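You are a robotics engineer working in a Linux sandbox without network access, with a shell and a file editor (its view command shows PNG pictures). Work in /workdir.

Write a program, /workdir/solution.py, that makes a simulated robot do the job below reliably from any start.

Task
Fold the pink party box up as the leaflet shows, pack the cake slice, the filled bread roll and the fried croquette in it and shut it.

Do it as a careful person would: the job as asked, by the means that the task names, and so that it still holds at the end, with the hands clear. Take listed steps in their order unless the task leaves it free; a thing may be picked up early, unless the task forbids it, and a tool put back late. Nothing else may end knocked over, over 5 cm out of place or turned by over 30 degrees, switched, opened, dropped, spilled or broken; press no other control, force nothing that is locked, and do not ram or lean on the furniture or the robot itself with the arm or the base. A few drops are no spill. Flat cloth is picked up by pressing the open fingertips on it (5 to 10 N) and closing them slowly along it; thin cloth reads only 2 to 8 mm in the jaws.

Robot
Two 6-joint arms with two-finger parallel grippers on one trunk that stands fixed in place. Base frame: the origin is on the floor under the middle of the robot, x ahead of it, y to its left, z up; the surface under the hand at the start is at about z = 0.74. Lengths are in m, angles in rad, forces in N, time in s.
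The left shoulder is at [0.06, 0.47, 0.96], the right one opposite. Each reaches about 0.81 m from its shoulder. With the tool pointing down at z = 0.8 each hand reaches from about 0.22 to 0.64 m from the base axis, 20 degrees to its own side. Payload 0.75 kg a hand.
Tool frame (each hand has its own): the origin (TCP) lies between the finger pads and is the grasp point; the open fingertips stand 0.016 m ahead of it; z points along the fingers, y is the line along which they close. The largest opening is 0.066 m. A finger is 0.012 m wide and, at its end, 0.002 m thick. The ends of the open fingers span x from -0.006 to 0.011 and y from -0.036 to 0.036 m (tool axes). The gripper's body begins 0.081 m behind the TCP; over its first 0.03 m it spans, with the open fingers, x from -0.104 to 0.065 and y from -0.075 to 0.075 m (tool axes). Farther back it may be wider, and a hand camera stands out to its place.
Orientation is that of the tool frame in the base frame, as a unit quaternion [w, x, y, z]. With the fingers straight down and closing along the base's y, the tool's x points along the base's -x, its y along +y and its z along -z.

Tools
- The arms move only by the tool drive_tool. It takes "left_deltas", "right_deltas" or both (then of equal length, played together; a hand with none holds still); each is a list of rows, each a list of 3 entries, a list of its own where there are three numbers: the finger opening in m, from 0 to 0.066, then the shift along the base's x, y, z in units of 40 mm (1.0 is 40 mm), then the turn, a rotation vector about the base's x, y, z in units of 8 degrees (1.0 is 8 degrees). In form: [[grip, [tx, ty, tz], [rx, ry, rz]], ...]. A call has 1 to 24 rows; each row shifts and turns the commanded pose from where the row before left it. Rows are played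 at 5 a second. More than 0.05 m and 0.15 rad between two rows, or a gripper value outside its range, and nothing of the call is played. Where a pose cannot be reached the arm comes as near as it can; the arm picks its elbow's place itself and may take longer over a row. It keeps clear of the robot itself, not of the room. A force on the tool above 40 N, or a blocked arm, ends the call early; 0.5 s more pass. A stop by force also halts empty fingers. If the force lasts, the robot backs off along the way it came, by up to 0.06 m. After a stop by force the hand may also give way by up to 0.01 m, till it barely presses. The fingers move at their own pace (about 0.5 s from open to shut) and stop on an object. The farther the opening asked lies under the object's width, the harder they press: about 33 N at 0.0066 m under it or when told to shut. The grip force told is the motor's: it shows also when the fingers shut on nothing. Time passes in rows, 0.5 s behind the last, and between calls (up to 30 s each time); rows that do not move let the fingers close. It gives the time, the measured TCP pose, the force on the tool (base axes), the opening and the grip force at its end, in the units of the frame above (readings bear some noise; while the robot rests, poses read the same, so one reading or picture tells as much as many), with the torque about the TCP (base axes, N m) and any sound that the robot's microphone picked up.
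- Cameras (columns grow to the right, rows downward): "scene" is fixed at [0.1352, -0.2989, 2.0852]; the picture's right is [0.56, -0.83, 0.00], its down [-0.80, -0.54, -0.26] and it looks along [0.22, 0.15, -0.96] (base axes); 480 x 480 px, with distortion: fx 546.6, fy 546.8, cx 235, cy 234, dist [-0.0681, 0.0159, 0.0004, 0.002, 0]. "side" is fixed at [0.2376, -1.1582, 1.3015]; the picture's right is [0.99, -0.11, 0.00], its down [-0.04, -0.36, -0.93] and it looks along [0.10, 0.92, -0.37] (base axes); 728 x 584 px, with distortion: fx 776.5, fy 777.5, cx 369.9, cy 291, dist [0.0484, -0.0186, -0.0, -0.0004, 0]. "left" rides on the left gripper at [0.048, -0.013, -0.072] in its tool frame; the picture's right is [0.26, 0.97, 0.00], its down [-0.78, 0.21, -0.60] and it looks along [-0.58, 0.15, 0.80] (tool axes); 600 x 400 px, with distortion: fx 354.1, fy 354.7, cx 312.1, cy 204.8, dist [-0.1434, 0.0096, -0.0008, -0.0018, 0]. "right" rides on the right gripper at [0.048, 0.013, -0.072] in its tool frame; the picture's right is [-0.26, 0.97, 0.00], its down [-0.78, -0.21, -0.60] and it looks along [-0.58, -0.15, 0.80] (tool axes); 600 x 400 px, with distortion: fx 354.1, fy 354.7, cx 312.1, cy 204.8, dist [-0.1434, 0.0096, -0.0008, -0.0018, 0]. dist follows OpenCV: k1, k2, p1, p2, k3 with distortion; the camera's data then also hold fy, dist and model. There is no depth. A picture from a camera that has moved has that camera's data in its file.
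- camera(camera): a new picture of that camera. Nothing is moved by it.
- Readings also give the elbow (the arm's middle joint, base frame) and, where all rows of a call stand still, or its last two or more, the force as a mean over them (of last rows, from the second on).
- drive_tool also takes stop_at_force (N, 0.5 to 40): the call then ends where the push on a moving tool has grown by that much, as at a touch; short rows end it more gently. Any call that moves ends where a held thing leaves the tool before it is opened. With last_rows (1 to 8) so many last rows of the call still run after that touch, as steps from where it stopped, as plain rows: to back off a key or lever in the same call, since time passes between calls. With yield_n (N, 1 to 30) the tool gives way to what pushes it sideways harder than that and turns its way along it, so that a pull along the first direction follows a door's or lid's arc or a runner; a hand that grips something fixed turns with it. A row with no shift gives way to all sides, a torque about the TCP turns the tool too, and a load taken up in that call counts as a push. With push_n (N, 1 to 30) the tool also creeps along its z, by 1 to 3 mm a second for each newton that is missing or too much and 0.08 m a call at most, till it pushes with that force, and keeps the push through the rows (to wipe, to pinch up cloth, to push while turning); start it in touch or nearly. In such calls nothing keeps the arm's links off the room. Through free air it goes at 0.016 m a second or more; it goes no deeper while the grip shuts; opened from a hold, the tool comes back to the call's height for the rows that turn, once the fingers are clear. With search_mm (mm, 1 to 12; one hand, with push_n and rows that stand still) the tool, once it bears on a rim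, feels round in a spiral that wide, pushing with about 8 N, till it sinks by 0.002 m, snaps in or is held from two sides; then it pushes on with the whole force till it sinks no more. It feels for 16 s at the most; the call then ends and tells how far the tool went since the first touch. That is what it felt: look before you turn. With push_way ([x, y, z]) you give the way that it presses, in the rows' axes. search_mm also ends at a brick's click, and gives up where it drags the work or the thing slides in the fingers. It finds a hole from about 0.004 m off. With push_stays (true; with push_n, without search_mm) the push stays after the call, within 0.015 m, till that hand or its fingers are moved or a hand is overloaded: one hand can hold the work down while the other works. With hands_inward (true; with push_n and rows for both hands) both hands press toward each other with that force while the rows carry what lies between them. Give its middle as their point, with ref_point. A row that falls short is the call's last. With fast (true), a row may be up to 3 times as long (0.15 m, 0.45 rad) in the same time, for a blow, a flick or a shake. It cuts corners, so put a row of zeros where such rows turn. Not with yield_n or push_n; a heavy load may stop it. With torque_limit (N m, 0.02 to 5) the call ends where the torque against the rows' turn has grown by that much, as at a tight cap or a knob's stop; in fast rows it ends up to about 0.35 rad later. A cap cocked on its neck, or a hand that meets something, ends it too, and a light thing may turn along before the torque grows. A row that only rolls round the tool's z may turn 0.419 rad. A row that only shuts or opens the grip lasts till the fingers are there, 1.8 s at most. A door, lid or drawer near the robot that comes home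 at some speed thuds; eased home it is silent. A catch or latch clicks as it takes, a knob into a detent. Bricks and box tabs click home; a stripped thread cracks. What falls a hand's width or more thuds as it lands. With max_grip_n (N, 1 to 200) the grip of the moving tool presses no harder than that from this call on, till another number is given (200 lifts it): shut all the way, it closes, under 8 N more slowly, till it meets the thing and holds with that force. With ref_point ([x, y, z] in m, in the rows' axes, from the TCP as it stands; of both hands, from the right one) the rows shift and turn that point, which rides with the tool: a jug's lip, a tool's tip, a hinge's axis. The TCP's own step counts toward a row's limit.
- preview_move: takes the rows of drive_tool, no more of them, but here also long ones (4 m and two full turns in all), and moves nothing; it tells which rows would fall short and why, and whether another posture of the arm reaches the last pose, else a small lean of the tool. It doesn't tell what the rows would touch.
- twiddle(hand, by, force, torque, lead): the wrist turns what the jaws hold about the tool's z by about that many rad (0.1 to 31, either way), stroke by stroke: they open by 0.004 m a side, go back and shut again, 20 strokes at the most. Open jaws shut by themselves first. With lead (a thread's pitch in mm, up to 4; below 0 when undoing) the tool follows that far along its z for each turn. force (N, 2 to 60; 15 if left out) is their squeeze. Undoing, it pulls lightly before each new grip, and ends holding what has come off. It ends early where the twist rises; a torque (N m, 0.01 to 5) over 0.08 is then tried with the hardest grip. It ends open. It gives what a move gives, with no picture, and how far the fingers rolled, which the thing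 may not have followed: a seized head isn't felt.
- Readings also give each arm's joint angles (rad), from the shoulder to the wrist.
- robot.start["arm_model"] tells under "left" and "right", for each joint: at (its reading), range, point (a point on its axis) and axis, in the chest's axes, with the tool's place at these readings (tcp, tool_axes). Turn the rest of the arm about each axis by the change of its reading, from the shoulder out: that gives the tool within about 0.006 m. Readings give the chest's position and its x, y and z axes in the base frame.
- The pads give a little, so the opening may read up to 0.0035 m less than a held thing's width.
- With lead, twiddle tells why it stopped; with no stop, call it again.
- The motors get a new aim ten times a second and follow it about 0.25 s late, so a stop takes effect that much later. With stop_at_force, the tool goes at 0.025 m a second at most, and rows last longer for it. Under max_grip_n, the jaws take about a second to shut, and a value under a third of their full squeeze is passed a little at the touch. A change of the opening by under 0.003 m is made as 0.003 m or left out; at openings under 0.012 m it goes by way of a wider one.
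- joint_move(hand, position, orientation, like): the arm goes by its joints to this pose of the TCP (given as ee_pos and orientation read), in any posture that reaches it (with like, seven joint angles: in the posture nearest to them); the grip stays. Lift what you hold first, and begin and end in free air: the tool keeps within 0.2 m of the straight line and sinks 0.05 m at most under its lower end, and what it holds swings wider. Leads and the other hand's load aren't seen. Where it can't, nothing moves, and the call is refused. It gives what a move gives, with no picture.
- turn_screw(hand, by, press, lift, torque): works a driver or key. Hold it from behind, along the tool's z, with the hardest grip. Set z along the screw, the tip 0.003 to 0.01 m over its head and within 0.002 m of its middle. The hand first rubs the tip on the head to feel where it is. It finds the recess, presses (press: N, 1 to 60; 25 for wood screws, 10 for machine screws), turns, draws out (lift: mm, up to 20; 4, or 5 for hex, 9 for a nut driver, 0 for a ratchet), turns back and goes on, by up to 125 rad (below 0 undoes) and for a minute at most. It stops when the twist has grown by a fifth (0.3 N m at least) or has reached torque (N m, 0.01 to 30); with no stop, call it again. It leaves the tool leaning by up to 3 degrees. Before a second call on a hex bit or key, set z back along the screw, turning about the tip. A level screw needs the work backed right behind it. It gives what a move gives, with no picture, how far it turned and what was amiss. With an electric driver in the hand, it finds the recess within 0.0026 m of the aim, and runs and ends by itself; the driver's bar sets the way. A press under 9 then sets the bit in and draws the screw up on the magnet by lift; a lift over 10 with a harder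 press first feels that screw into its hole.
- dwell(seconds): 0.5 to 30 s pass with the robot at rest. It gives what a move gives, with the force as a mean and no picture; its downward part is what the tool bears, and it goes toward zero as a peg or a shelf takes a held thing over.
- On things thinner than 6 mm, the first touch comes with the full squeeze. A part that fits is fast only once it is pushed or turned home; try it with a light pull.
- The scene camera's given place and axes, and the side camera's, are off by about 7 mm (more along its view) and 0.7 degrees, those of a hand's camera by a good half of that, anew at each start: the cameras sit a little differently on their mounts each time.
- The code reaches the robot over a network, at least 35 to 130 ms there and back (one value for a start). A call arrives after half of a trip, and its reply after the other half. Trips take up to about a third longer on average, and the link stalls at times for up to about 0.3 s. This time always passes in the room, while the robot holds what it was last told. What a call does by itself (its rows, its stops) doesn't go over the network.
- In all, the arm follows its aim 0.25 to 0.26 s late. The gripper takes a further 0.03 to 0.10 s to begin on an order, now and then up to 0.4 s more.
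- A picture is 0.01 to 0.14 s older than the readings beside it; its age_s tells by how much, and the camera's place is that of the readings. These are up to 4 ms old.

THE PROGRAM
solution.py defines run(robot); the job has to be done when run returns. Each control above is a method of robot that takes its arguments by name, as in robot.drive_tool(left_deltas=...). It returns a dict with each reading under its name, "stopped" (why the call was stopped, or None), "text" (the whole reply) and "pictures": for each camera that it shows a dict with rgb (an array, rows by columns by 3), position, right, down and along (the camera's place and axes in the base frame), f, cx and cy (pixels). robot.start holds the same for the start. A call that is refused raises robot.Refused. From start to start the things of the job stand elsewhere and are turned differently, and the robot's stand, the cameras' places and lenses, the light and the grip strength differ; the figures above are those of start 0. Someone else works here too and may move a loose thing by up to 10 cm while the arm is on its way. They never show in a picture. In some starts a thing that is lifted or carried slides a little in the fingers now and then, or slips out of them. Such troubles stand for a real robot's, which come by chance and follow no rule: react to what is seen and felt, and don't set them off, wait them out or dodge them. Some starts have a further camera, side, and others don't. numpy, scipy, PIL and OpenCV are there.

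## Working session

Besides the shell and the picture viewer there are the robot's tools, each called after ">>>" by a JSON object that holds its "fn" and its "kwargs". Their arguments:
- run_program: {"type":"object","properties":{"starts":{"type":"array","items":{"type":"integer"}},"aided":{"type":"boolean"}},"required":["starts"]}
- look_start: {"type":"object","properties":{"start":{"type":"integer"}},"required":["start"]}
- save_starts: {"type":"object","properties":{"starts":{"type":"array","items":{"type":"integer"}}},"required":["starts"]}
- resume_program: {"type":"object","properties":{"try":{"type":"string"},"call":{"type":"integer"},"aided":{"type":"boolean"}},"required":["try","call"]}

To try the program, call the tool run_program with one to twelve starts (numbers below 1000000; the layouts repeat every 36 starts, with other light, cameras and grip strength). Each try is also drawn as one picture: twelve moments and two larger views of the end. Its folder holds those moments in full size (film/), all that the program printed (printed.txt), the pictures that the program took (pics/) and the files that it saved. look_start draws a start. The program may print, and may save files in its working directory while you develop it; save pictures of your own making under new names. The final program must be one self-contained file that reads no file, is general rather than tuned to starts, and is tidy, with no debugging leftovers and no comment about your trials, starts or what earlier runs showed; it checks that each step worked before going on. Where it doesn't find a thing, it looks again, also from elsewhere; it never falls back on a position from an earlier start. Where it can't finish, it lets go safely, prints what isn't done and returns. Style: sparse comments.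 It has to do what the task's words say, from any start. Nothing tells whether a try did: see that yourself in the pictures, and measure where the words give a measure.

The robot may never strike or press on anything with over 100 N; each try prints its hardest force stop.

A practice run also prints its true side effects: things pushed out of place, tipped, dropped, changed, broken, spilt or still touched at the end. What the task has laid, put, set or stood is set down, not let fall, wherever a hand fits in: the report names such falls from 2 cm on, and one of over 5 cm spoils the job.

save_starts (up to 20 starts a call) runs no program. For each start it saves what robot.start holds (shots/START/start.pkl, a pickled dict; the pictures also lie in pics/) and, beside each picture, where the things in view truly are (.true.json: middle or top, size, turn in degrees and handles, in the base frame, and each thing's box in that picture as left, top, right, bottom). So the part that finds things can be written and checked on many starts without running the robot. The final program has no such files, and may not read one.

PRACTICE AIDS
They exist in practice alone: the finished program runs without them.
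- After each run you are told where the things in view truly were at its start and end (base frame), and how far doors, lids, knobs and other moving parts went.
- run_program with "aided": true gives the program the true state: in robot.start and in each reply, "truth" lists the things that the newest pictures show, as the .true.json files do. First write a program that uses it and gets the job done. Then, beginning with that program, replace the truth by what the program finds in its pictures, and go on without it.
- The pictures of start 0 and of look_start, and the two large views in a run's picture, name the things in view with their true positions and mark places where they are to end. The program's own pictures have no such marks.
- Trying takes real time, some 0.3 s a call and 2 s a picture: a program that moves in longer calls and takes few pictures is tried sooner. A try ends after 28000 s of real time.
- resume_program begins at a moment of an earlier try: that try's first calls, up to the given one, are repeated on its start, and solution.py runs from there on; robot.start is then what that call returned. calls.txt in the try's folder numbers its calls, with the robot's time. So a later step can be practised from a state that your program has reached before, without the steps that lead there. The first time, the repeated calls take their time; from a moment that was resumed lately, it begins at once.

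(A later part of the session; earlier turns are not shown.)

```bash
cd /workdir; cat dev/model.py dev/see.py
```

```text
def mirrored(half):
    return half + [(-x, y) for x, y in half[::-1]]


def blank_panels():
    """name: (parent, a point of the crease, the way away from it, outline), in the flat blank's axes."""
    panels = {
        'base': (None, None, None, mirrored([(81.5, -66.6), (81.5, 66.7)])),
        'front': ('base', (0, -66.6), (0, -1), mirrored([(80.5, -124.5), (80.5, -66.6)])),
        'top': ('front', (0, -124.5), (0, -1), mirrored([(79.5, -131.5), (79.5, -124.5)])),
        'inner': ('top', (0, -131.5), (0, -1), mirrored([(28, -188), (29, -190.5), (63, -190.5), (64, -188), (78, -188), (79, -131.5)])),
        'back': ('base', (0, 66.7), (0, 1), mirrored([(80.5, 66.7), (80.5, 124.6)])),
        'lid': ('back', (0, 124.6), (0, 1), mirrored([(77.2, 124.6), (77.2, 247.1)])),
        'flap': ('lid', (0, 247.1), (0, 1), mirrored([(72, 247.1), (59, 296.7)]))}
    for s in (-1, 1):
        def side(points, e=1):
            return [(s * x, e * y) for x, y in points]
        panels['side', s] = ('base', (s * 81.5, 0), (s, 0), side([(81.5, -63.2), (139.7, -63.2), (139.7, 63.2), (81.5, 63.2)]))
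        panels['wing', s] = ('lid', (s * 77.2, 0), (s, 0),
                             side([(77.2, 128), (96, 138), (111, 151), (122, 166), (127, 183), (127, 219), (77.2, 240)]))
        for e in (-1, 1):
            panels['ear', s, e] = (('side', s), (0, e * 63.2), (0, e),
                                   side([(83.5, 63.2), (139.7, 63.2), (139.7, 104), (129, 122.2), (83.5, 122.2)], e))
    return panels


PANELS = blank_panels()
LEAVES = [name for name in PANELS if name == 'flap' or name[0] in ('side', 'ear', 'wing')]
MIDDLE = np.array([0, 54, 0])


def panel_frames(angles):
    """Each panel's turn and shift from the flat blank, at these fold angles."""
    frames = {}
    for name, (parent, point, out, _) in PANELS.items():
        if parent is None:
            frames[name] = np.eye(3), np.zeros(3)
            continue
        R0, t0 = frames[parent]
        R, c = rot((out[1], -out[0], 0), angles.get(name, 0)), np.r_[point, 1.5]
        frames[name] = R0 @ R, t0 + R0 @ (c - R @ c)
    return frames


class Pose:
    """Where the blank lies; called with a point in the blank's axes, it gives that point in the base frame."""

    def __init__(self, x, y, yaw):
        self.c, self.yaw, self.R = np.array([x, y, TABLE]), yaw, rot(Z, yaw)
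        self.x, self.y = self.R[:, 0], self.R[:, 1]

    def __call__(self, x, y, z=0):
        return self.c + self.R @ np.array([x, y, z], float)

    def carried(self, other, p):
        """Where a point that goes with the blank in this pose lies in the other."""
        return other.c + (p - self.c) @ self.R @ other.R.T

    def near(self, other, shift, turned):
        return np.linalg.norm(other.c - self.c) < shift and abs(wrap(other.yaw - self.yaw)) < turned

    def towards(self, other, share):
        return centred(self(*MIDDLE) * (1 - share) + other(*MIDDLE) * share, self.yaw + wrap(other.yaw - self.yaw) * share)


def centred(middle, yaw):
    return Pose(*(middle - rot(Z, yaw) @ MIDDLE)[:2], yaw)


def panel_points(box, angles, names):
    clouds = [np.zeros((0, 3))]
    for name, (R, t) in panel_frames(angles).items():
        if name in names:
            outline = np.array(PANELS[name][3])
            edge = np.vstack([np.linspace(a, b, int(np.linalg.norm(b - a) / 8) + 2) for a, b in zip(outline, np.roll(outline, 1, 0))])
            points = np.vstack([edge, (edge[::2] + outline.mean(0)) / 2])
            clouds.append((np.c_[points, np.full(len(points), 1.5)] @ R.T + t) @ box.R.T + box.c)
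    return np.vstack(clouds)


def on_panel(box, name, angles, x, y, z=0):
    """A point of the flat blank, on the outside of the card unless z is given, at these fold angles."""
    R, t = panel_frames(angles)[name]
    return box(*(R @ (x, y, z) + t))
CREASES = list(PANELS)[1:]


def outline_samples(spacing=6):
    """Points along every panel's outline: its number, the point, and the way out of the panel there."""
    rows = []
    for number, (_, _, _, outline) in enumerate(PANELS.values()):
        corners = np.array(outline, float)
        sense = np.sign(cv2.contourArea(corners.astype(np.float32), True))
        for a, b in zip(corners, np.roll(corners, -1, 0)):
            n, (dx, dy) = int(np.linalg.norm(b - a) / spacing), unit(b - a)
            rows += [(number, *(a + (b - a) * (i + 0.5) / n), 0, dy * sense, -dx * sense, 0) for i in range(n)]
    rows = np.array(rows)
    return rows[:, 0].astype(int), rows[:, 1:4], rows[:, 4:]


PANEL_OF, EDGE_POINTS, EDGE_OUT = outline_samples()


def sample(image, pixels):
    pixels = pixels.astype(np.float32)
    return cv2.remap(image, pixels[..., 0], pixels[..., 1], cv2.INTER_LINEAR, borderMode=cv2.BORDER_REPLICATE)


class Picture:
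    def __init__(self, data, arm=None):
        self.name, self.arm = arm.name if arm else 'scene', arm
        self.rgb = cv2.GaussianBlur(data['rgb'].astype(np.float32), (0, 0), 0.7) + 4
        self.size = np.array(self.rgb.shape[1::-1])
        self.balance(np.ones(3))
        self.K = np.array([[data['f'], 0, data['cx']], [0, data.get('fy', data['f']), data['cy']], [0, 0, 1]])
        self.dist = np.array(data.get('dist', np.zeros(5)), float)
        self.mount = np.array(data['position']) * 1000, frame(np.array(data['along']), np.array(data['down']))
        if arm:
            self.q = arm.q - arm.offset
            p, R, _ = arm.kin.forward(self.q)
            self.mount = R.T @ (self.mount[0] - p), R.T @ self.mount[1]

    def balance(self, white):
        r, g, b = (self.rgb / white.astype(np.float32)).transpose(2, 0, 1)
        self.light = (r + g + b) / 3
        self.yellow = ((r + g) / 2 - b) / self.light
        self.pink = (r + 1.7 * b - 2.7 * g) / self.light - 0.6 * np.maximum(self.yellow - 0.15, 0)
        self.light /= np.percentile(self.light, 85)

    def table_colour(self):
        _, pixels, seen = self.plan(0, (420, 50), (110, 500), 5)
        bright = seen & (sample(self.light, pixels) > 0.6) & (sample(self.yellow, pixels) < 0.45)
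        pink = sample(self.pink, pixels)[bright]
        return np.median(sample(self.rgb, pixels)[bright][pink <= np.percentile(pink, 25)], 0)

    def place(self, error, offset=None):
        """Put the camera where it truly is, given the errors of its mount and of the arm's joints."""
        p, R = self.arm.kin.forward(self.q + offset)[:2] if self.arm else (np.zeros(3), np.eye(3))
        self.p, self.R = p + R @ (self.mount[0] + error[:3]), R @ turn(error[3:]) @ self.mount[1]

    def project(self, points):
        local = (points - self.p) @ self.R
        xy = local[..., :2] / np.maximum(local[..., 2:], 1)
        xy /= np.maximum(1, np.linalg.norm(xy, axis=-1, keepdims=True) / 1.5)
        x, y = xy[..., 0], xy[..., 1]
        k1, k2, p1, p2, k3 = self.dist
        r = x * x + y * y
        radial = 1 + r * (k1 + r * (k2 + r * k3))
        return np.stack([x * radial + 2 * p1 * x * y + p2 * (r + 2 * x * x),
                         y * radial + p1 * (r + 2 * y * y) + 2 * p2 * x * y], -1) * self.K[[0, 1], [0, 1]] + self.K[:2, 2]

    def shows(self, pixels):
        return ((pixels > 4) & (pixels < self.size - 5)).all(-1)

    def plan(self, height, centre, half, step):
        """A level grid of points, with the pixels that show them and whether these lie in the picture."""
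        axes = [c + np.arange(-h, h + 1e-3, step) for c, h in zip(centre, half)]
        grid = np.stack(np.meshgrid(*axes, [TABLE + height], indexing='ij'), -1)[:, :, 0]
        pixels = self.project(grid)
        return grid, pixels, self.shows(pixels)

    def edges(self, pixels, normals, reach):
        """How far out along each normal the card ends against the table, and whether it does so clearly."""
        steps = np.arange(-reach - 5, reach + 6)
        line = pixels[:, None] + normals[:, None] * steps[:, None]
        pink, light = sample(self.pink, line), sample(self.light, line)

        def part(values, *offsets):
            return np.mean([values[:, 5 + k:len(steps) - 5 + k] for k in offsets], 0)

        drop = part(pink, -3, -2, -1) - part(pink, 1, 2, 3)
        good = (drop > 0.17) & (part(pink, -3, -2) > 0.15) & (np.minimum(part(light, 3, 4), part(light, 5)) > 0.45)
        good &= self.shows(line[:, 5:-5])
        best = np.argmax(good * drop * (1 - 0.5 * np.abs(steps[5:-5]) / reach), 1)
        slope = np.maximum(-np.diff(np.take_along_axis(pink, best[:, None] + np.arange(2, 9), 1)), 0) ** 2 + 1e-9
        return steps[5 + best] + slope @ np.arange(-2.5, 3) / slope.sum(1), good[np.arange(len(best)), best]


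class Estimate:
    """The blank's pose and fold angles with the errors of the cameras and joints, in one Kalman filter."""
    BOX, FOLDS = np.arange(3), np.arange(3, 18)
    CAMERA = {'scene': np.arange(18, 24), 'left': np.arange(24, 30), 'right': np.arange(30, 36)}
    OFFSET = {'left': np.arange(36, 42), 'right': np.arange(42, 48)}
    DELTA = np.r_[np.full(18, 0.1), np.tile([0.1] * 3 + [1e-4] * 3, 3), np.full(12, 1e-4)]

    def __init__(self):
        self.x = np.zeros(48)
        self.P = np.diag(np.r_[500, 500, 90, [0.3] * 15, 7, 7, 12, [0.7 * D] * 3, ([3.5, 3.5, 6] + [0.4 * D] * 3) * 2,
                               np.array([1.5, 1, 1, 3.5, 2, 3] * 2) * D] ** 2)

    @property
    def box(self):
        return Pose(*self.x[self.BOX])

    @property
    def angles(self):
        return dict(zip(CREASES, self.x[self.FOLDS]))

    def put(self, index, values, spread):
        self.x[index] = values
        self.P[index], self.P[:, index] = 0, 0
        self.loosen(index, spread)

    def loosen(self, index, spread):
        self.P[index, index] += np.square(spread)

    def fold(self, angles, spread=8):
        self.put(self.FOLDS[[CREASES.index(name) for name in angles]], list(angles.values()), spread)

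    def place(self, picture, x=None):
        x = self.x if x is None else x
        picture.place(x[self.CAMERA[picture.name]], x[self.OFFSET[picture.name]] if picture.arm else None)
        return picture

    def frames(self, x):
        box = Pose(*x[self.BOX])
        R, t = map(np.array, zip(*panel_frames(dict(zip(CREASES, x[self.FOLDS]))).values()))
        return box.R @ R, t @ box.R.T + box.c

    def silhouette(self, picture, x):
        """The mask of the card's faces, and the outline samples on its rim: number, point, normal and pixels per mm."""
        R, t = self.frames(x)
        inside = np.einsum('ni,ni->n', R[:, :, 2], self.place(picture, x).p - t) > 1.5
        local, R, t = EDGE_POINTS + Z * 3 * inside[PANEL_OF, None], R[PANEL_OF], t[PANEL_OF]
        points = np.einsum('nij,nj->ni', R, local) + t
        pixels = picture.project(points)
        mask = np.zeros(picture.size[::-1], np.uint8)
        for number in range(len(PANELS)):
            cv2.fillPoly(mask, [np.round(pixels[PANEL_OF == number] * 8).astype(np.int32)], 1, shift=3)
        out, along = (picture.project(points + np.einsum('nij,nj->ni', R, way)) - pixels for way in (EDGE_OUT, np.cross(Z, EDGE_OUT)))
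        normals = along[:, ::-1] * [1, -1] / (np.linalg.norm(along, axis=1, keepdims=True) + 1e-9)
        normals *= np.sign(np.sum(normals * out, 1, keepdims=True))
        scale = picture.K[0, 0] / np.linalg.norm(points - picture.p, axis=1)
        steps = np.c_[-2 - scale, -4 - scale, 2 + 2 * scale, 3 + 4 * scale, 4 + 7 * scale]
        cover = sample(mask, pixels[:, None] + normals[:, None] * steps[..., None])
        rim = np.nonzero(picture.shows(pixels) & (cover == [1, 1, 0, 0, 0]).all(1))[0]
        return mask, rim, local[rim], normals[rim], scale[rim]

    def fit(self, picture):
        """Fit the card's rim to the picture, if it fits. Gives how many rim samples agree and how many don't."""
        x, prior, reach = self.x, np.linalg.inv(self.P), None
        active = np.r_[self.BOX, self.FOLDS, self.CAMERA[picture.name], self.OFFSET.get(picture.name, self.BOX[:0])]
        while reach is None or reach > 2:
            _, rim, local, normals, scale = self.silhouette(picture, x)
            if len(rim) < 8:
                return 0, 0

            def pixels(x):
                R, t = self.frames(x)
                return self.place(picture, x).project(np.einsum('nij,nj->ni', R[PANEL_OF[rim]], local) + t[PANEL_OF[rim]])

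            now, J = pixels(x), np.zeros((len(rim), len(x)))
            for i in active:
                J[:, i] = np.sum((pixels(x + np.eye(len(x))[i] * self.DELTA[i]) - now) * normals, 1) / self.DELTA[i]
            reach = reach * 0.6 if reach else min(4 + 2.5 * np.percentile(np.sum(J @ self.P * J, 1), 85) ** 0.5, 70)
            miss, found = picture.edges(now, normals, max(int(reach), 3))
            noise, rest = 0.4 + 0.5 * scale, miss
            for k in (3, 2, 1.5, 1, 1):
                weights = found / (3 * noise + reach / 3) ** 2 / (1 + (rest / (noise + reach / 4) / k) ** 2) ** 2
                P = np.linalg.inv(prior + J.T * weights @ J)
                new = self.x + P @ (J.T * weights) @ (miss + J @ (x - self.x))
                rest = miss - J @ (new - x)
            x = new
        across = pixels(x)[:, None] + normals[:, None] * np.outer(3 + 2 * noise, (-1, 1))[..., None]
        pink, light = sample(picture.pink, across).T, sample(picture.light, across).T
        agree = found & (np.abs(rest) < 2.5 * noise)
        differ = ~agree & ((pink[0] < 0.12) & (light[0] > 0.62) | (pink[1] > 0.2) & (light[1] > 0.4))
        self.debug = pixels(x), agree, differ, (x - self.x) @ prior @ (x - self.x)  #DEV
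        agree, differ, surprise = agree.sum(), differ.sum(), (x - self.x) @ prior @ (x - self.x)
        if agree < 12 + 1.5 * differ or surprise > 60:
            return 0, differ + agree * (surprise > 60)
        self.x, self.P = x, (P + P.T) / 2
        return agree, differ

    def measure(self, pictures, name):
        """Swing a panel to where its free edges lie on edges in the pictures, also against other card."""
        (_, point, out, _), number = PANELS[name], list(PANELS).index(name)
        free = (PANEL_OF == number) & ((EDGE_POINTS[:, :2] - point) @ out > 12) & ((np.abs(EDGE_POINTS[:, 0]) > 90) | (name == 'flap'))
        angles, box = np.arange(-60, 131, 3), self.box
        frames = [panel_frames({**self.angles, name: a})[name] for a in angles]
        points, ahead = (np.array([(EDGE_POINTS[free] + Z * 1.5 + way) @ R.T + t for R, t in frames]) @ box.R.T + box.c
                         for way in (0, np.cross(Z, EDGE_OUT[free])))
        score = 0.05 * (np.abs(angles - self.angles[name]) < 20)
        for picture in map(self.place, pictures):
            pixels = picture.project(points)
            along = picture.project(ahead) - pixels
            reach = 1 + 2 * picture.K[0, 0] / np.linalg.norm(points - picture.p, axis=2, keepdims=True)
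            across = along[..., ::-1] * [1, -1] / (np.linalg.norm(along, axis=2, keepdims=True) + 1e-9) * reach
            light = np.array([sample(picture.light, pixels + across * k) for k in np.linspace(-1, 1, 7)])
            contrast = np.minimum(np.ptp(np.log(light), axis=0) / 0.18, 1) * (light.min(0) > 0.3) * picture.shows(pixels)
            score += contrast.mean(1) / len(pictures)
        best = angles[score > score.max() - 0.03].mean()
        self.scores[name] = round(best), round(score.max(), 2), round(score[np.abs(angles - best) > 20].max(), 2)  #DEV
        if score.max() > max(0.55, 0.12 + score[np.abs(angles - best) > 20].max()):
            self.fold({name: best}, 3)

    scores = {}  #DEV

    def search(self, picture, yaws):
        """The pose at which the card's shape best covers what is pink, found in a plan view at 4 mm a pixel."""
        grid, pixels, seen = self.place(picture).plan(3, (450, 100), (600, 800), 4)
        votes = np.where(sample(picture.pink, pixels) > 0.17, 1.0, -1.0 * (sample(picture.light, pixels) > 0.6)) * seen
        i, j, found = 135, 200, []
        for yaw in yaws:
            shape = sample(self.silhouette(picture, np.r_[grid[i, j, :2], yaw, self.x[3:]])[0], pixels[i - 80:i + 81, j - 80:j + 81])
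            score = cv2.matchTemplate(votes.astype(np.float32), shape.astype(np.float32), cv2.TM_CCORR) / shape.sum()
            found.append((score.max(), *grid[80:-80, 80:-80].reshape(-1, 3)[score.argmax(), :2], yaw))
        return max(found)


def blobs(mask, joined=None):
    count, labels = cv2.connectedComponents((mask if joined is None else joined).astype(np.uint8))
    return [mask & (labels == i) for i in range(1, count)]


def grown(mask, radius):
    return cv2.distanceTransform((~mask).astype(np.uint8), cv2.DIST_L2, 5) <= radius


def square(size):
    return np.ones((int(size), int(size)), np.uint8)


class Table:
    """The table's near and right edges and the leaflet that stands on it, from a scene picture."""

    def __init__(self, picture, blank):
        grid, pixels, seen = picture.plan(0, (550, 0), (400, 700), 4)
        x, y = grid[:, 0, 0], grid[0, :, 1]
        pink, light, yellow = (sample(channel, pixels) for channel in (picture.pink, picture.light, picture.yellow))
        top = seen & (light > 0.55) & (np.abs(yellow) < 0.15)
        self.near = x[(top[:, (y > -300) & (y < 400)].mean(1) < 0.25) & (x < 400)].max(initial=x[0])
        self.right = y[(top[(x > self.near + 20) & (x < 650)].mean(0) < 0.2) & (y < -250)].max(initial=y[0])
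        prints = seen & (pink > 0.15) & ~grown(sample(blank, pixels) > 0, 5) & (grid[..., 0] > self.near + 200) & (grid[..., 1] > self.right + 40)
        prints = cv2.erode(prints.astype(np.uint8), square(3)) > 0
        if prints.sum() < 100:
            raise Trouble('the leaflet is not in view')
        hull = ConvexHull(grid[max(blobs(prints, grown(prints, 11)), key=np.sum)][:, :2])
        nx, ny, _ = hull.equations[np.argmax(-hull.equations[:, 0] * np.ptp(hull.points[hull.simplices, 1], axis=1))]
        self.faces = np.array([(nx, ny), (-ny, nx), (ny, -nx)])
        self.bounds = (hull.points @ self.faces.T).max(0) + (24, 45, 30)

    def room(self, points):
        """How far these points stay from the leaflet, which leans back and reaches beyond its drawings."""
        return (points[:, :2] @ self.faces.T - self.bounds + (points[:, 2:] - TABLE) * (0.5, 0, 0)).max(1).min()


class Food:
    SIZES = {'cake slice': (54, 42, 28, 1), 'bread roll': (51, 51, 28, 25), 'croquette': (58, 24, 21, 9)}  # with the corner radius

    def __init__(self, kind, centre, axis):
        self.kind, self.centre, self.axis = kind, np.r_[centre[:2], TABLE], axis
        self.length, self.width, self.height, corner = self.SIZES[kind]
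        half = np.array([self.length, self.width]) / 2
        flat = np.stack(np.meshgrid(*np.linspace(-half, half, 9).T), -1).reshape(-1, 2)
        core = np.clip(flat, corner - half, half - corner)
        flat = core + (flat - core) / np.maximum(np.linalg.norm(flat - core, axis=1, keepdims=True) / corner, 1)
        self.points = self.centre + flat @ [axis, np.cross(Z, axis)] + Z * (self.height - min(corner, 6))

    def inside(self, box):
        return (np.abs((self.centre - box.c) @ box.R) < (80, 62, 1)).all()

    def gap(self, points):
        return np.linalg.norm(self.points[:, None, :2] - points[:, :2], axis=2).min(initial=999)


def patch_shape(points, smear=np.zeros(3)):
    """A patch's middle, long axis, length and width, less the smear of its height in a slanted view."""
    values, vectors = np.linalg.eigh((np.cov(points.T) - np.outer(smear, smear) / 16)[:2, :2])
    return points.mean(0), np.r_[vectors[:, 1], 0], *(4 * np.sqrt(np.maximum(values[::-1], 1)))


def find_cake(picture, table, *window):
    """By the row of three blue dots on its icing."""
    grid, pixels, seen = picture.plan(30, *window)
    step, turns = window[-1], np.array([rot(Z, a) for a in range(0, 180, 6)])
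    blue = np.where(sample(picture.light, pixels) > 0.5, -sample(picture.yellow, pixels), -1).astype(np.float32)
    seen &= (grid[..., 0] > table.near) & (grid[..., 1] > table.right)
    spots = np.argwhere(seen & (blue > 0.04) & (cv2.morphologyEx(blue, cv2.MORPH_TOPHAT, square(16 / step)) > 0.02))[:30000]
    if not len(spots):
        return []
    pattern = np.array([(x, y, 0) for y in (0, -12, 12) for x in (-15, 0, 15)]) @ turns.transpose(0, 2, 1)
    values = sample(blue, (spots[:, None] + pattern[..., :2].reshape(-1, 2) / step)[..., ::-1]).reshape(-1, len(turns), 9)
    score = (values[..., :3].min(2) - np.maximum(values[..., 3:].max(2), 0)) * (values.min(2) > -0.3)
    spot, way = np.unravel_index(score.argmax(), score.shape)
    if score.max() < 0.025:
        return []
    near = (np.abs((grid - grid[tuple(spots[spot])]) @ turns[way])[..., :2] < (24, 11)).all(2)
    dots = near & (blue > values[spot, way, :3].min() - score.max() / 2)
    return [Food('cake slice', *patch_shape(grid[dots])[:2])]


def find_foods(picture, table, centre=(480, -30), half=(300, 600), step=2):
    """The foods in view; the roll and the croquette show as a round and a long orange patch."""
    cake = find_cake(picture, table, centre, half, step)
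    grid, pixels, seen = picture.plan(14, centre, half, step)
    seen &= (grid[..., 0] > table.near) & (grid[..., 1] > table.right)
    mask = seen & (sample(picture.yellow, pixels) > 0.45) & (sample(picture.light, pixels) > 0.25)
    foods = list(cake)
    for patch in blobs(cv2.morphologyEx(mask.astype(np.uint8), cv2.MORPH_OPEN, square(10 / step)) > 0):
        ray = grid[patch].mean(0) - picture.p
        middle, axis, length, width = patch_shape(grid[patch], 24 * ray / ray[2])
        if 42 < length < 75 and width > 17 and all(f.gap(middle[None]) > 10 for f in cake):
            foods.append(Food('bread roll', middle, X) if width > 38 else Food('croquette', middle, axis))
    return foods
```

```bash
cd /workdir; cat dev/plan.py; cat dev/dbg.py
```

```text
PLATFORM = 184.0, 833.0      # front edge and top of the robot's own base plate


def lean(toward, deg):
    return rot(np.cross(Z, toward), deg)


def down(bulk):
    """Fingers down, with the hand's bulky side (tool -x) facing that way."""
    return frame(-Z, np.cross(Z, bulk))


def heading(deg):
    return np.array([cos(deg), sin(deg), 0])


def home(arm, p):
    d = arm.kin.shoulder - p
    return np.arctan2(d[1], d[0]) / D


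def pad(R, side, grip=OPEN):
    """From the tip of the finger on that side to the point between the tips."""
    return -np.sign(side @ R[:, 1]) * R[:, 1] * grip / 2


def hand_blocks(grip):
    """The hand as blocks (x, y and z ranges) about the point between the tips: body first, then fingers."""
    blocks = [(-22, 22, -75, 75, -113, -88), (22, 65, -18, 18, -110, -80), (-104, -55, -22, 22, -145, -108),
              (-55, 30, -30, 30, -150, -113), (-28, 28, -28, 28, -240, -150)]
    for w, y0, y1, z0, z1 in ((12, 1, 11, -25, -12), (17, 3, 17, -38, -25), (22, 4, 24, -52, -38), (26, 5, 31, -88, -52)):
        blocks += [(-w, w, grip / 2 + y0, grip / 2 + y1, z0, z1), (-w, w, -grip / 2 - y1, -grip / 2 - y0, z0, z1)]
    blocks = np.array(blocks, float).reshape(-1, 3, 2)
    return blocks.mean(2), np.diff(blocks)[..., 0] / 2


GRID = np.array([(x, y, z) for x in (-1, 0, 1) for y in (-1, -0.5, 0, 0.5, 1) for z in (-1, 0, 1)])


class Hand:
    def __init__(self, p, R, grip):
        self.p, self.R = p, R
        self.centres, self.halves = hand_blocks(grip)
        self.points = (self.centres[:, None] + self.halves[:, None] * GRID).reshape(-1, 3) @ R.T + p
        self.body = self.points[:5 * len(GRID)]

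    def gap(self, points, blocks=slice(None)):
        local = (points - self.p) @ self.R
        local = local[np.linalg.norm(local + 100 * Z, axis=1) < 200]
        d = np.abs(local[:, None] - self.centres[blocks]) - self.halves[blocks]
        return np.min(np.linalg.norm(np.maximum(d, 0), axis=2) + np.minimum(d.max(2), 0), initial=99)


class Option:
    """One way for an arm to do a step, with the smallest margin (mm) that it leaves."""
    reach, margin, graze, line, linked, shared, hands = 592, 99, 4, 0, True, None, None

    def __init__(self, arm, poses, cost=0.0, **data):
        self.arm, self.poses, self.cost = arm, poses, cost
        self.__dict__.update(data)
        self.p, self.R, self.grip = poses[0]

    def margins(self, table, things, worked):
        kin, q = self.arm.kin, None
        self.why = 'given'  #DEV
        yield self.margin
        self.why = 'reach'  #DEV
        yield self.reach - max(kin.reach(p, R) for p, R, _ in self.poses)
        for i, pose in enumerate(self.poses):
            hand = Hand(*pose)
            self.hands.append(hand)
            self.why = 'platform'  #DEV
            yield np.maximum(hand.points[:, 0] - PLATFORM[0], hand.points[:, 2] - PLATFORM[1]).min() - 10
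            self.why = 'table'  #DEV
            yield min(hand.body[:, 2].min() - TABLE - 5, table.room(hand.points))
            self.why = 'things'  #DEV
            yield min(hand.gap(things[min(i, len(things) - 1)]) + self.graze, hand.gap(worked, slice(5)))
        for p, R, _ in self.poses:
            q = kin.inverse(p, R, q if self.linked else None)
            self.why = 'j' + str(np.argmin((q - self.arm.limits) * [[1], [-1]]))  #DEV
            yield min(np.min((q - self.arm.limits) * [[1], [-1]]) / D * 1.5, q[4] / D - 10)

    def rate(self, table, things, worked=np.zeros((0, 3)), least=-10):
        """things: what the hand must miss, pose by pose. worked: what its fingers alone may touch."""
        if self.hands is None:
            self.hands = []
            why = 'given'  #DEV
            for margin in self.margins(table, things, worked):
                if margin < self.margin: why = self.why  #DEV
                self.margin = min(self.margin, margin)
                if margin <= least:
                    self.margin = -np.inf
                    break
            self.why = why  #DEV
        return self

    @property
    def merit(self):
        return worth(self.margin) - self.cost


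def worth(margin):
    return min(margin, 18) - max(10 - margin, 0)


def ranked(options):
    return sorted((o for o in options if o.margin > -np.inf), key=lambda o: -o.merit)


def choose(workers, holders, match, rate, least=-10):
    """The best matching pair of options that keeps the hands apart, after its smallest margin."""
    best, choice, holders, most = -np.inf, (-np.inf, None, None), sorted(holders, key=lambda o: o.cost), worth(99)
    for w in ranked(workers):
        for h in holders:
            if w.merit + 2 * most - h.cost <= best:
                break
            if w.arm is not h.arm and match(w, h) and w.merit + rate(h).merit + most > best:
                apart = min(min(a.gap(h.hands[0].points), h.hands[0].gap(a.points)) for a in w.hands[:w.shared]) - 8
                if w.merit + h.merit + worth(apart) > best and apart > least:
                    best, choice = w.merit + h.merit + worth(apart), (min(w.margin, h.margin, apart), w, h)
    return choice
import pickle, base64, sys, zlib, time, traceback
np.set_printoptions(precision=1,suppress=True,linewidth=200)
NAMES={'front':'front wall','top':'wall top','inner':'inner wall','back':'back wall','lid':'lid','flap':'lid flap'}
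for s_,n_ in((-1,'left'),(1,'right')):
    NAMES.update({('side',s_):n_+' side',('wing',s_):n_+' lid wing',('ear',s_,1):n_+' back ear',('ear',s_,-1):n_+' front ear'})
SHORT={k:''.join(w[0] for w in v.split()) if v!='lid' else 'lid' for k,v in NAMES.items()}
class Spy:
    def __init__(s,robot): s.robot=robot; s.n=0; s.T={}; s.cur={}; s.Refused=robot.Refused; s.last=None; s.side=False
    def note(s,r):
        s.n+=1; s.cur={t['name'].replace('pink party box ','').replace('pink party ',''):t for t in r.get('truth',[])}; s.T.update(s.cur); s.last=r; return r
    def camera(s,**k): return s.note(s.robot.camera(**k))
    def drive_tool(s,**k):
        try: r=s.note(s.robot.drive_tool(**k))
        except s.Refused: s.n+=1; raise
        extra=[l for l in r['text'].split('\n') if l and not l.startswith(('time','left_','right_','chest','left joints','right joints'))]
        extra=[l for l in extra if not l.startswith('stops so far')]
        if extra: print(f'#{s.n} !!',*extra)
        return r
class Dev(Job):
    shown={}; saved=[]
    def truth(s):
        T=s.robot.cur; o=''
        for k,n in NAMES.items():
            if n in T and abs(s.shown.get(n,0)-T[n]['now'])>=2: s.shown[n]=T[n]['now']; o+=f" {SHORT[k]}={T[n]['now']:.0f}"
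        if 'box' in T:
            b=T['box']; t=f" box={b['centre'][0]*1000:.0f},{b['centre'][1]*1000:.0f},{b['yaw']:.0f}"+(f" t{b['tilt']}" if b['tilt'] else '')
            if t!=s.shown.get('box'): o+=t; s.shown['box']=t
        return o
    def go(s,ways,**k):
        f=sys._getframe(1); name=f.f_code.co_name
        goal={a:next((w[0] for w in way[::-1] if w[0] is not None),a.aim()[0]) for a,way in ways.items()}
        super().go(ways,**k)
        if name!='travel':
            print(f"  #{s.robot.n} {name}",*[f"{a.name[0]}:e={np.round(a.tip-goal[a]).astype(int)} F={np.round(s.robot.last[a.name+'_wrist_force']).astype(int)} g={a.width:.0f}" for a in ways],'|'+s.truth())
            if name in FILM and s.robot.side: s.robot.camera(camera='side')
    moves=[]
    def drive(s,rows,**k):
        super().drive(rows,**k); f=sys._getframe(1); L=f.f_locals
        if L['part'][-1]==len(L['rows'][L['a']])-1:
            for a in rows: s.moves.append(dict(n=s.robot.n,arm=a.name,by=sys._getframe(3).f_code.co_name,free=L['free'],hold=L['hold'],aim=a.aim_q.copy(),q=a.q.copy(),slack=a.slack.copy(),F=a.friction.copy(),push=a.push.copy(),bias=a.bias.copy(),last=np.array([r[1] for r in rows[a][-3:]])*40,J=a.kin.forward(a.q)[2]))
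    def picture(s,arm=None):
        p=super().picture(arm); p.n=s.robot.n; return p
    def explain(s,pictures,shift):
        before=copy.deepcopy((s.estimate,s.outcomes)); r=super().explain(pictures,shift); T=s.robot.T; b=s.box
        s.saved.append(dict(before=before,shift=shift,pics=[(p.n,p.name,getattr(p,'q',None)) for p in pictures],T=copy.deepcopy(T),white=s.white,by=sys._getframe(1).f_code.co_name))
        o=f"#{s.robot.n} {sys._getframe(1).f_code.co_name} "+' '.join(f'{a}/{d}' for _,a,d,_ in s.fits)+f" at {b.c[0]:.0f},{b.c[1]:.0f},{b.yaw:.0f}"
        if 'box' in T: o+=f" err {np.r_[b.c[:2]-np.array(T['box']['centre'][:2])*1000,wrap(b.yaw-T['box']['yaw'])]}"
        for k,v in s.angles.items():
            t=T.get(NAMES[k],{}).get('now')
            if k not in LEAVES and (any(k in x for x in before[1]) or t is not None and abs(t-v)>8): o+=f" {SHORT[k]}~{v:.0f}"+(f"({t:.0f})" if t is not None else '')
        print(o,'|'+s.truth()); return r
    def inspect(s,*a):
        Estimate.scores.clear(); super().inspect(*a); T=s.robot.T
        if Estimate.scores: print('  leaves',*[f"{SHORT[k]}={v[0]}({T.get(NAMES[k],{}).get('now',999):.0f})"+(f'?{v[1]}/{v[2]}' if v[1]<0.7 or v[1]-v[2]<0.2 else '') for k,v in Estimate.scores.items()])
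    def calibrate(s):
        super().calibrate(); E=s.estimate
        print('cal',*[f'{n} mount {E.x[E.CAMERA[n]][:3]}+-{np.sqrt(E.P.diagonal()[E.CAMERA[n]][:3])} dq {E.x[E.OFFSET[n]]/D}' for n in E.OFFSET])
    def food(s,f):
        t=[v for n,v in s.robot.T.items() if f.kind in n]
        return f"{f.kind[:4]} {f.centre[:2].round()}"+(f" err {f.centre[:2]-np.array(t[0]['centre'][:2])*1000} {(np.arctan2(f.axis[1],f.axis[0])/D-t[0]['yaw']+90)%180-90:.0f} t{t[0]['tilt']}" if t else '')
    def find_foods(s):
        super().find_foods(); print('table',s.table.near,s.table.right,'foods',*map(s.food,s.foods.values()))
    def carry(s,kind,*a):
        super().carry(kind,*a); print('carried',s.food(s.foods[kind]),'in box axes',((s.foods[kind].centre-s.box.c)@s.box.R)[:2])
    def note(s,what,pose,margin,hands):
        if what=='carry': print('grasp',s.food(s.foods[pose.kind]))
        print(what,np.round(np.r_[pose.c[:2],pose.yaw]) if isinstance(pose,Pose) else pose and pose.centre[:2].round(),f'm={margin:.0f}',
              *[f"{o.arm.name[0]}:{o.margin:.0f}({o.why}) c={o.cost:.0f} z={o.R[:2,2].round(1)} b={-o.R[:2,0].round(1)} {getattr(o,'spot',o.line)}" for o in hands if o])
def run(robot):
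    spy=Spy(robot); first=0; real=sys.stdout; sys.stdout=open('log.txt','w')
    if STATE:
        d,first,spy.n,spy.T,spy.side=pickle.loads(zlib.decompress(base64.b64decode(STATE))); job=Dev.__new__(Dev); thaw(job,d); job.robot=spy
    else:
        job=Dev(spy,robot.start); spy.side='side' in robot.start['pictures']
    steps=job.steps(); states={}
    try:
        for i in range(first,min(len(steps),LAST)):
            states[i]=(freeze(job),i,spy.n,copy.deepcopy(spy.T),spy.side); print(f'=== step {i} {steps[i][0]} from call {spy.n} cpu {time.process_time():.0f}')
            if not job.see_through(*steps[i][1:]): print('NOT DONE',steps[i][0]); break
        else:
            states[i+1]=(freeze(job),i+1,spy.n,copy.deepcopy(spy.T),spy.side); print('DONE at call',spy.n)
    except SystemExit: pass
    except Exception: traceback.print_exc(file=sys.stdout); print('CRASH')
    pickle.dump(states,open('state.pkl','wb')); pickle.dump(job.moves,open('moves.pkl','wb')); sys.stdout.close(); sys.stdout=real; step=''; L=open('log.txt').read().split('\n'); out=[]
    for l in L:
        if l.startswith('==='): step=l.split()[2]
        elif l.startswith(('trying','while','NOT','DONE')): out.append(step+' '+l[:70])
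        elif l=='CRASH': out+=L[L.index(l)-4:L.index(l)]
    print('\n'.join(out[:4]+out[4:][-4:]),'cpu',round(time.process_time()))
    for r in job.saved: r['before']=(r['before'][0].x,r['before'][0].P,r['before'][1])
    pickle.dump((job.saved,{k:robot.start[k] for k in robot.start if k not in('pictures',)}),open('looks.pkl','wb'))
def freeze(j):
    def d(o): return {k:v for k,v in o.__dict__.items() if k not in('kin','debug')}
    return copy.deepcopy(dict(job={k:v for k,v in j.__dict__.items() if k in('clicks','white','outcomes','locked')},arms=[(d(a),d(a.kin)) for a in j.arms],est=d(j.estimate),table=j.table and d(j.table),foods={k:d(f) for k,f in j.foods.items()}))
def thaw(j,s):
    def mk(c,d): o=c.__new__(c); o.__dict__.update(d); return o
    j.__dict__.update(s['job']); j.arms=j.left,j.right=[mk(Arm,dict({'holding':False},**a,kin=mk(Kinematics,k))) for a,k in s['arms']]
    j.estimate=mk(Estimate,s['est']); j.table=s['table'] and mk(Table,s['table']); j.attempt=0; j.locked=getattr(j,'locked',False)
    if hasattr(j.table,'leaflet'): f=j.table.leaflet[j.table.leaflet[:,0].argmin()]; j.table.faces=np.array([f[:2]]*3); j.table.bounds=np.full(3,24-f[2])
    j.foods={k:mk(Food,f) for k,f in s['foods'].items()}
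```

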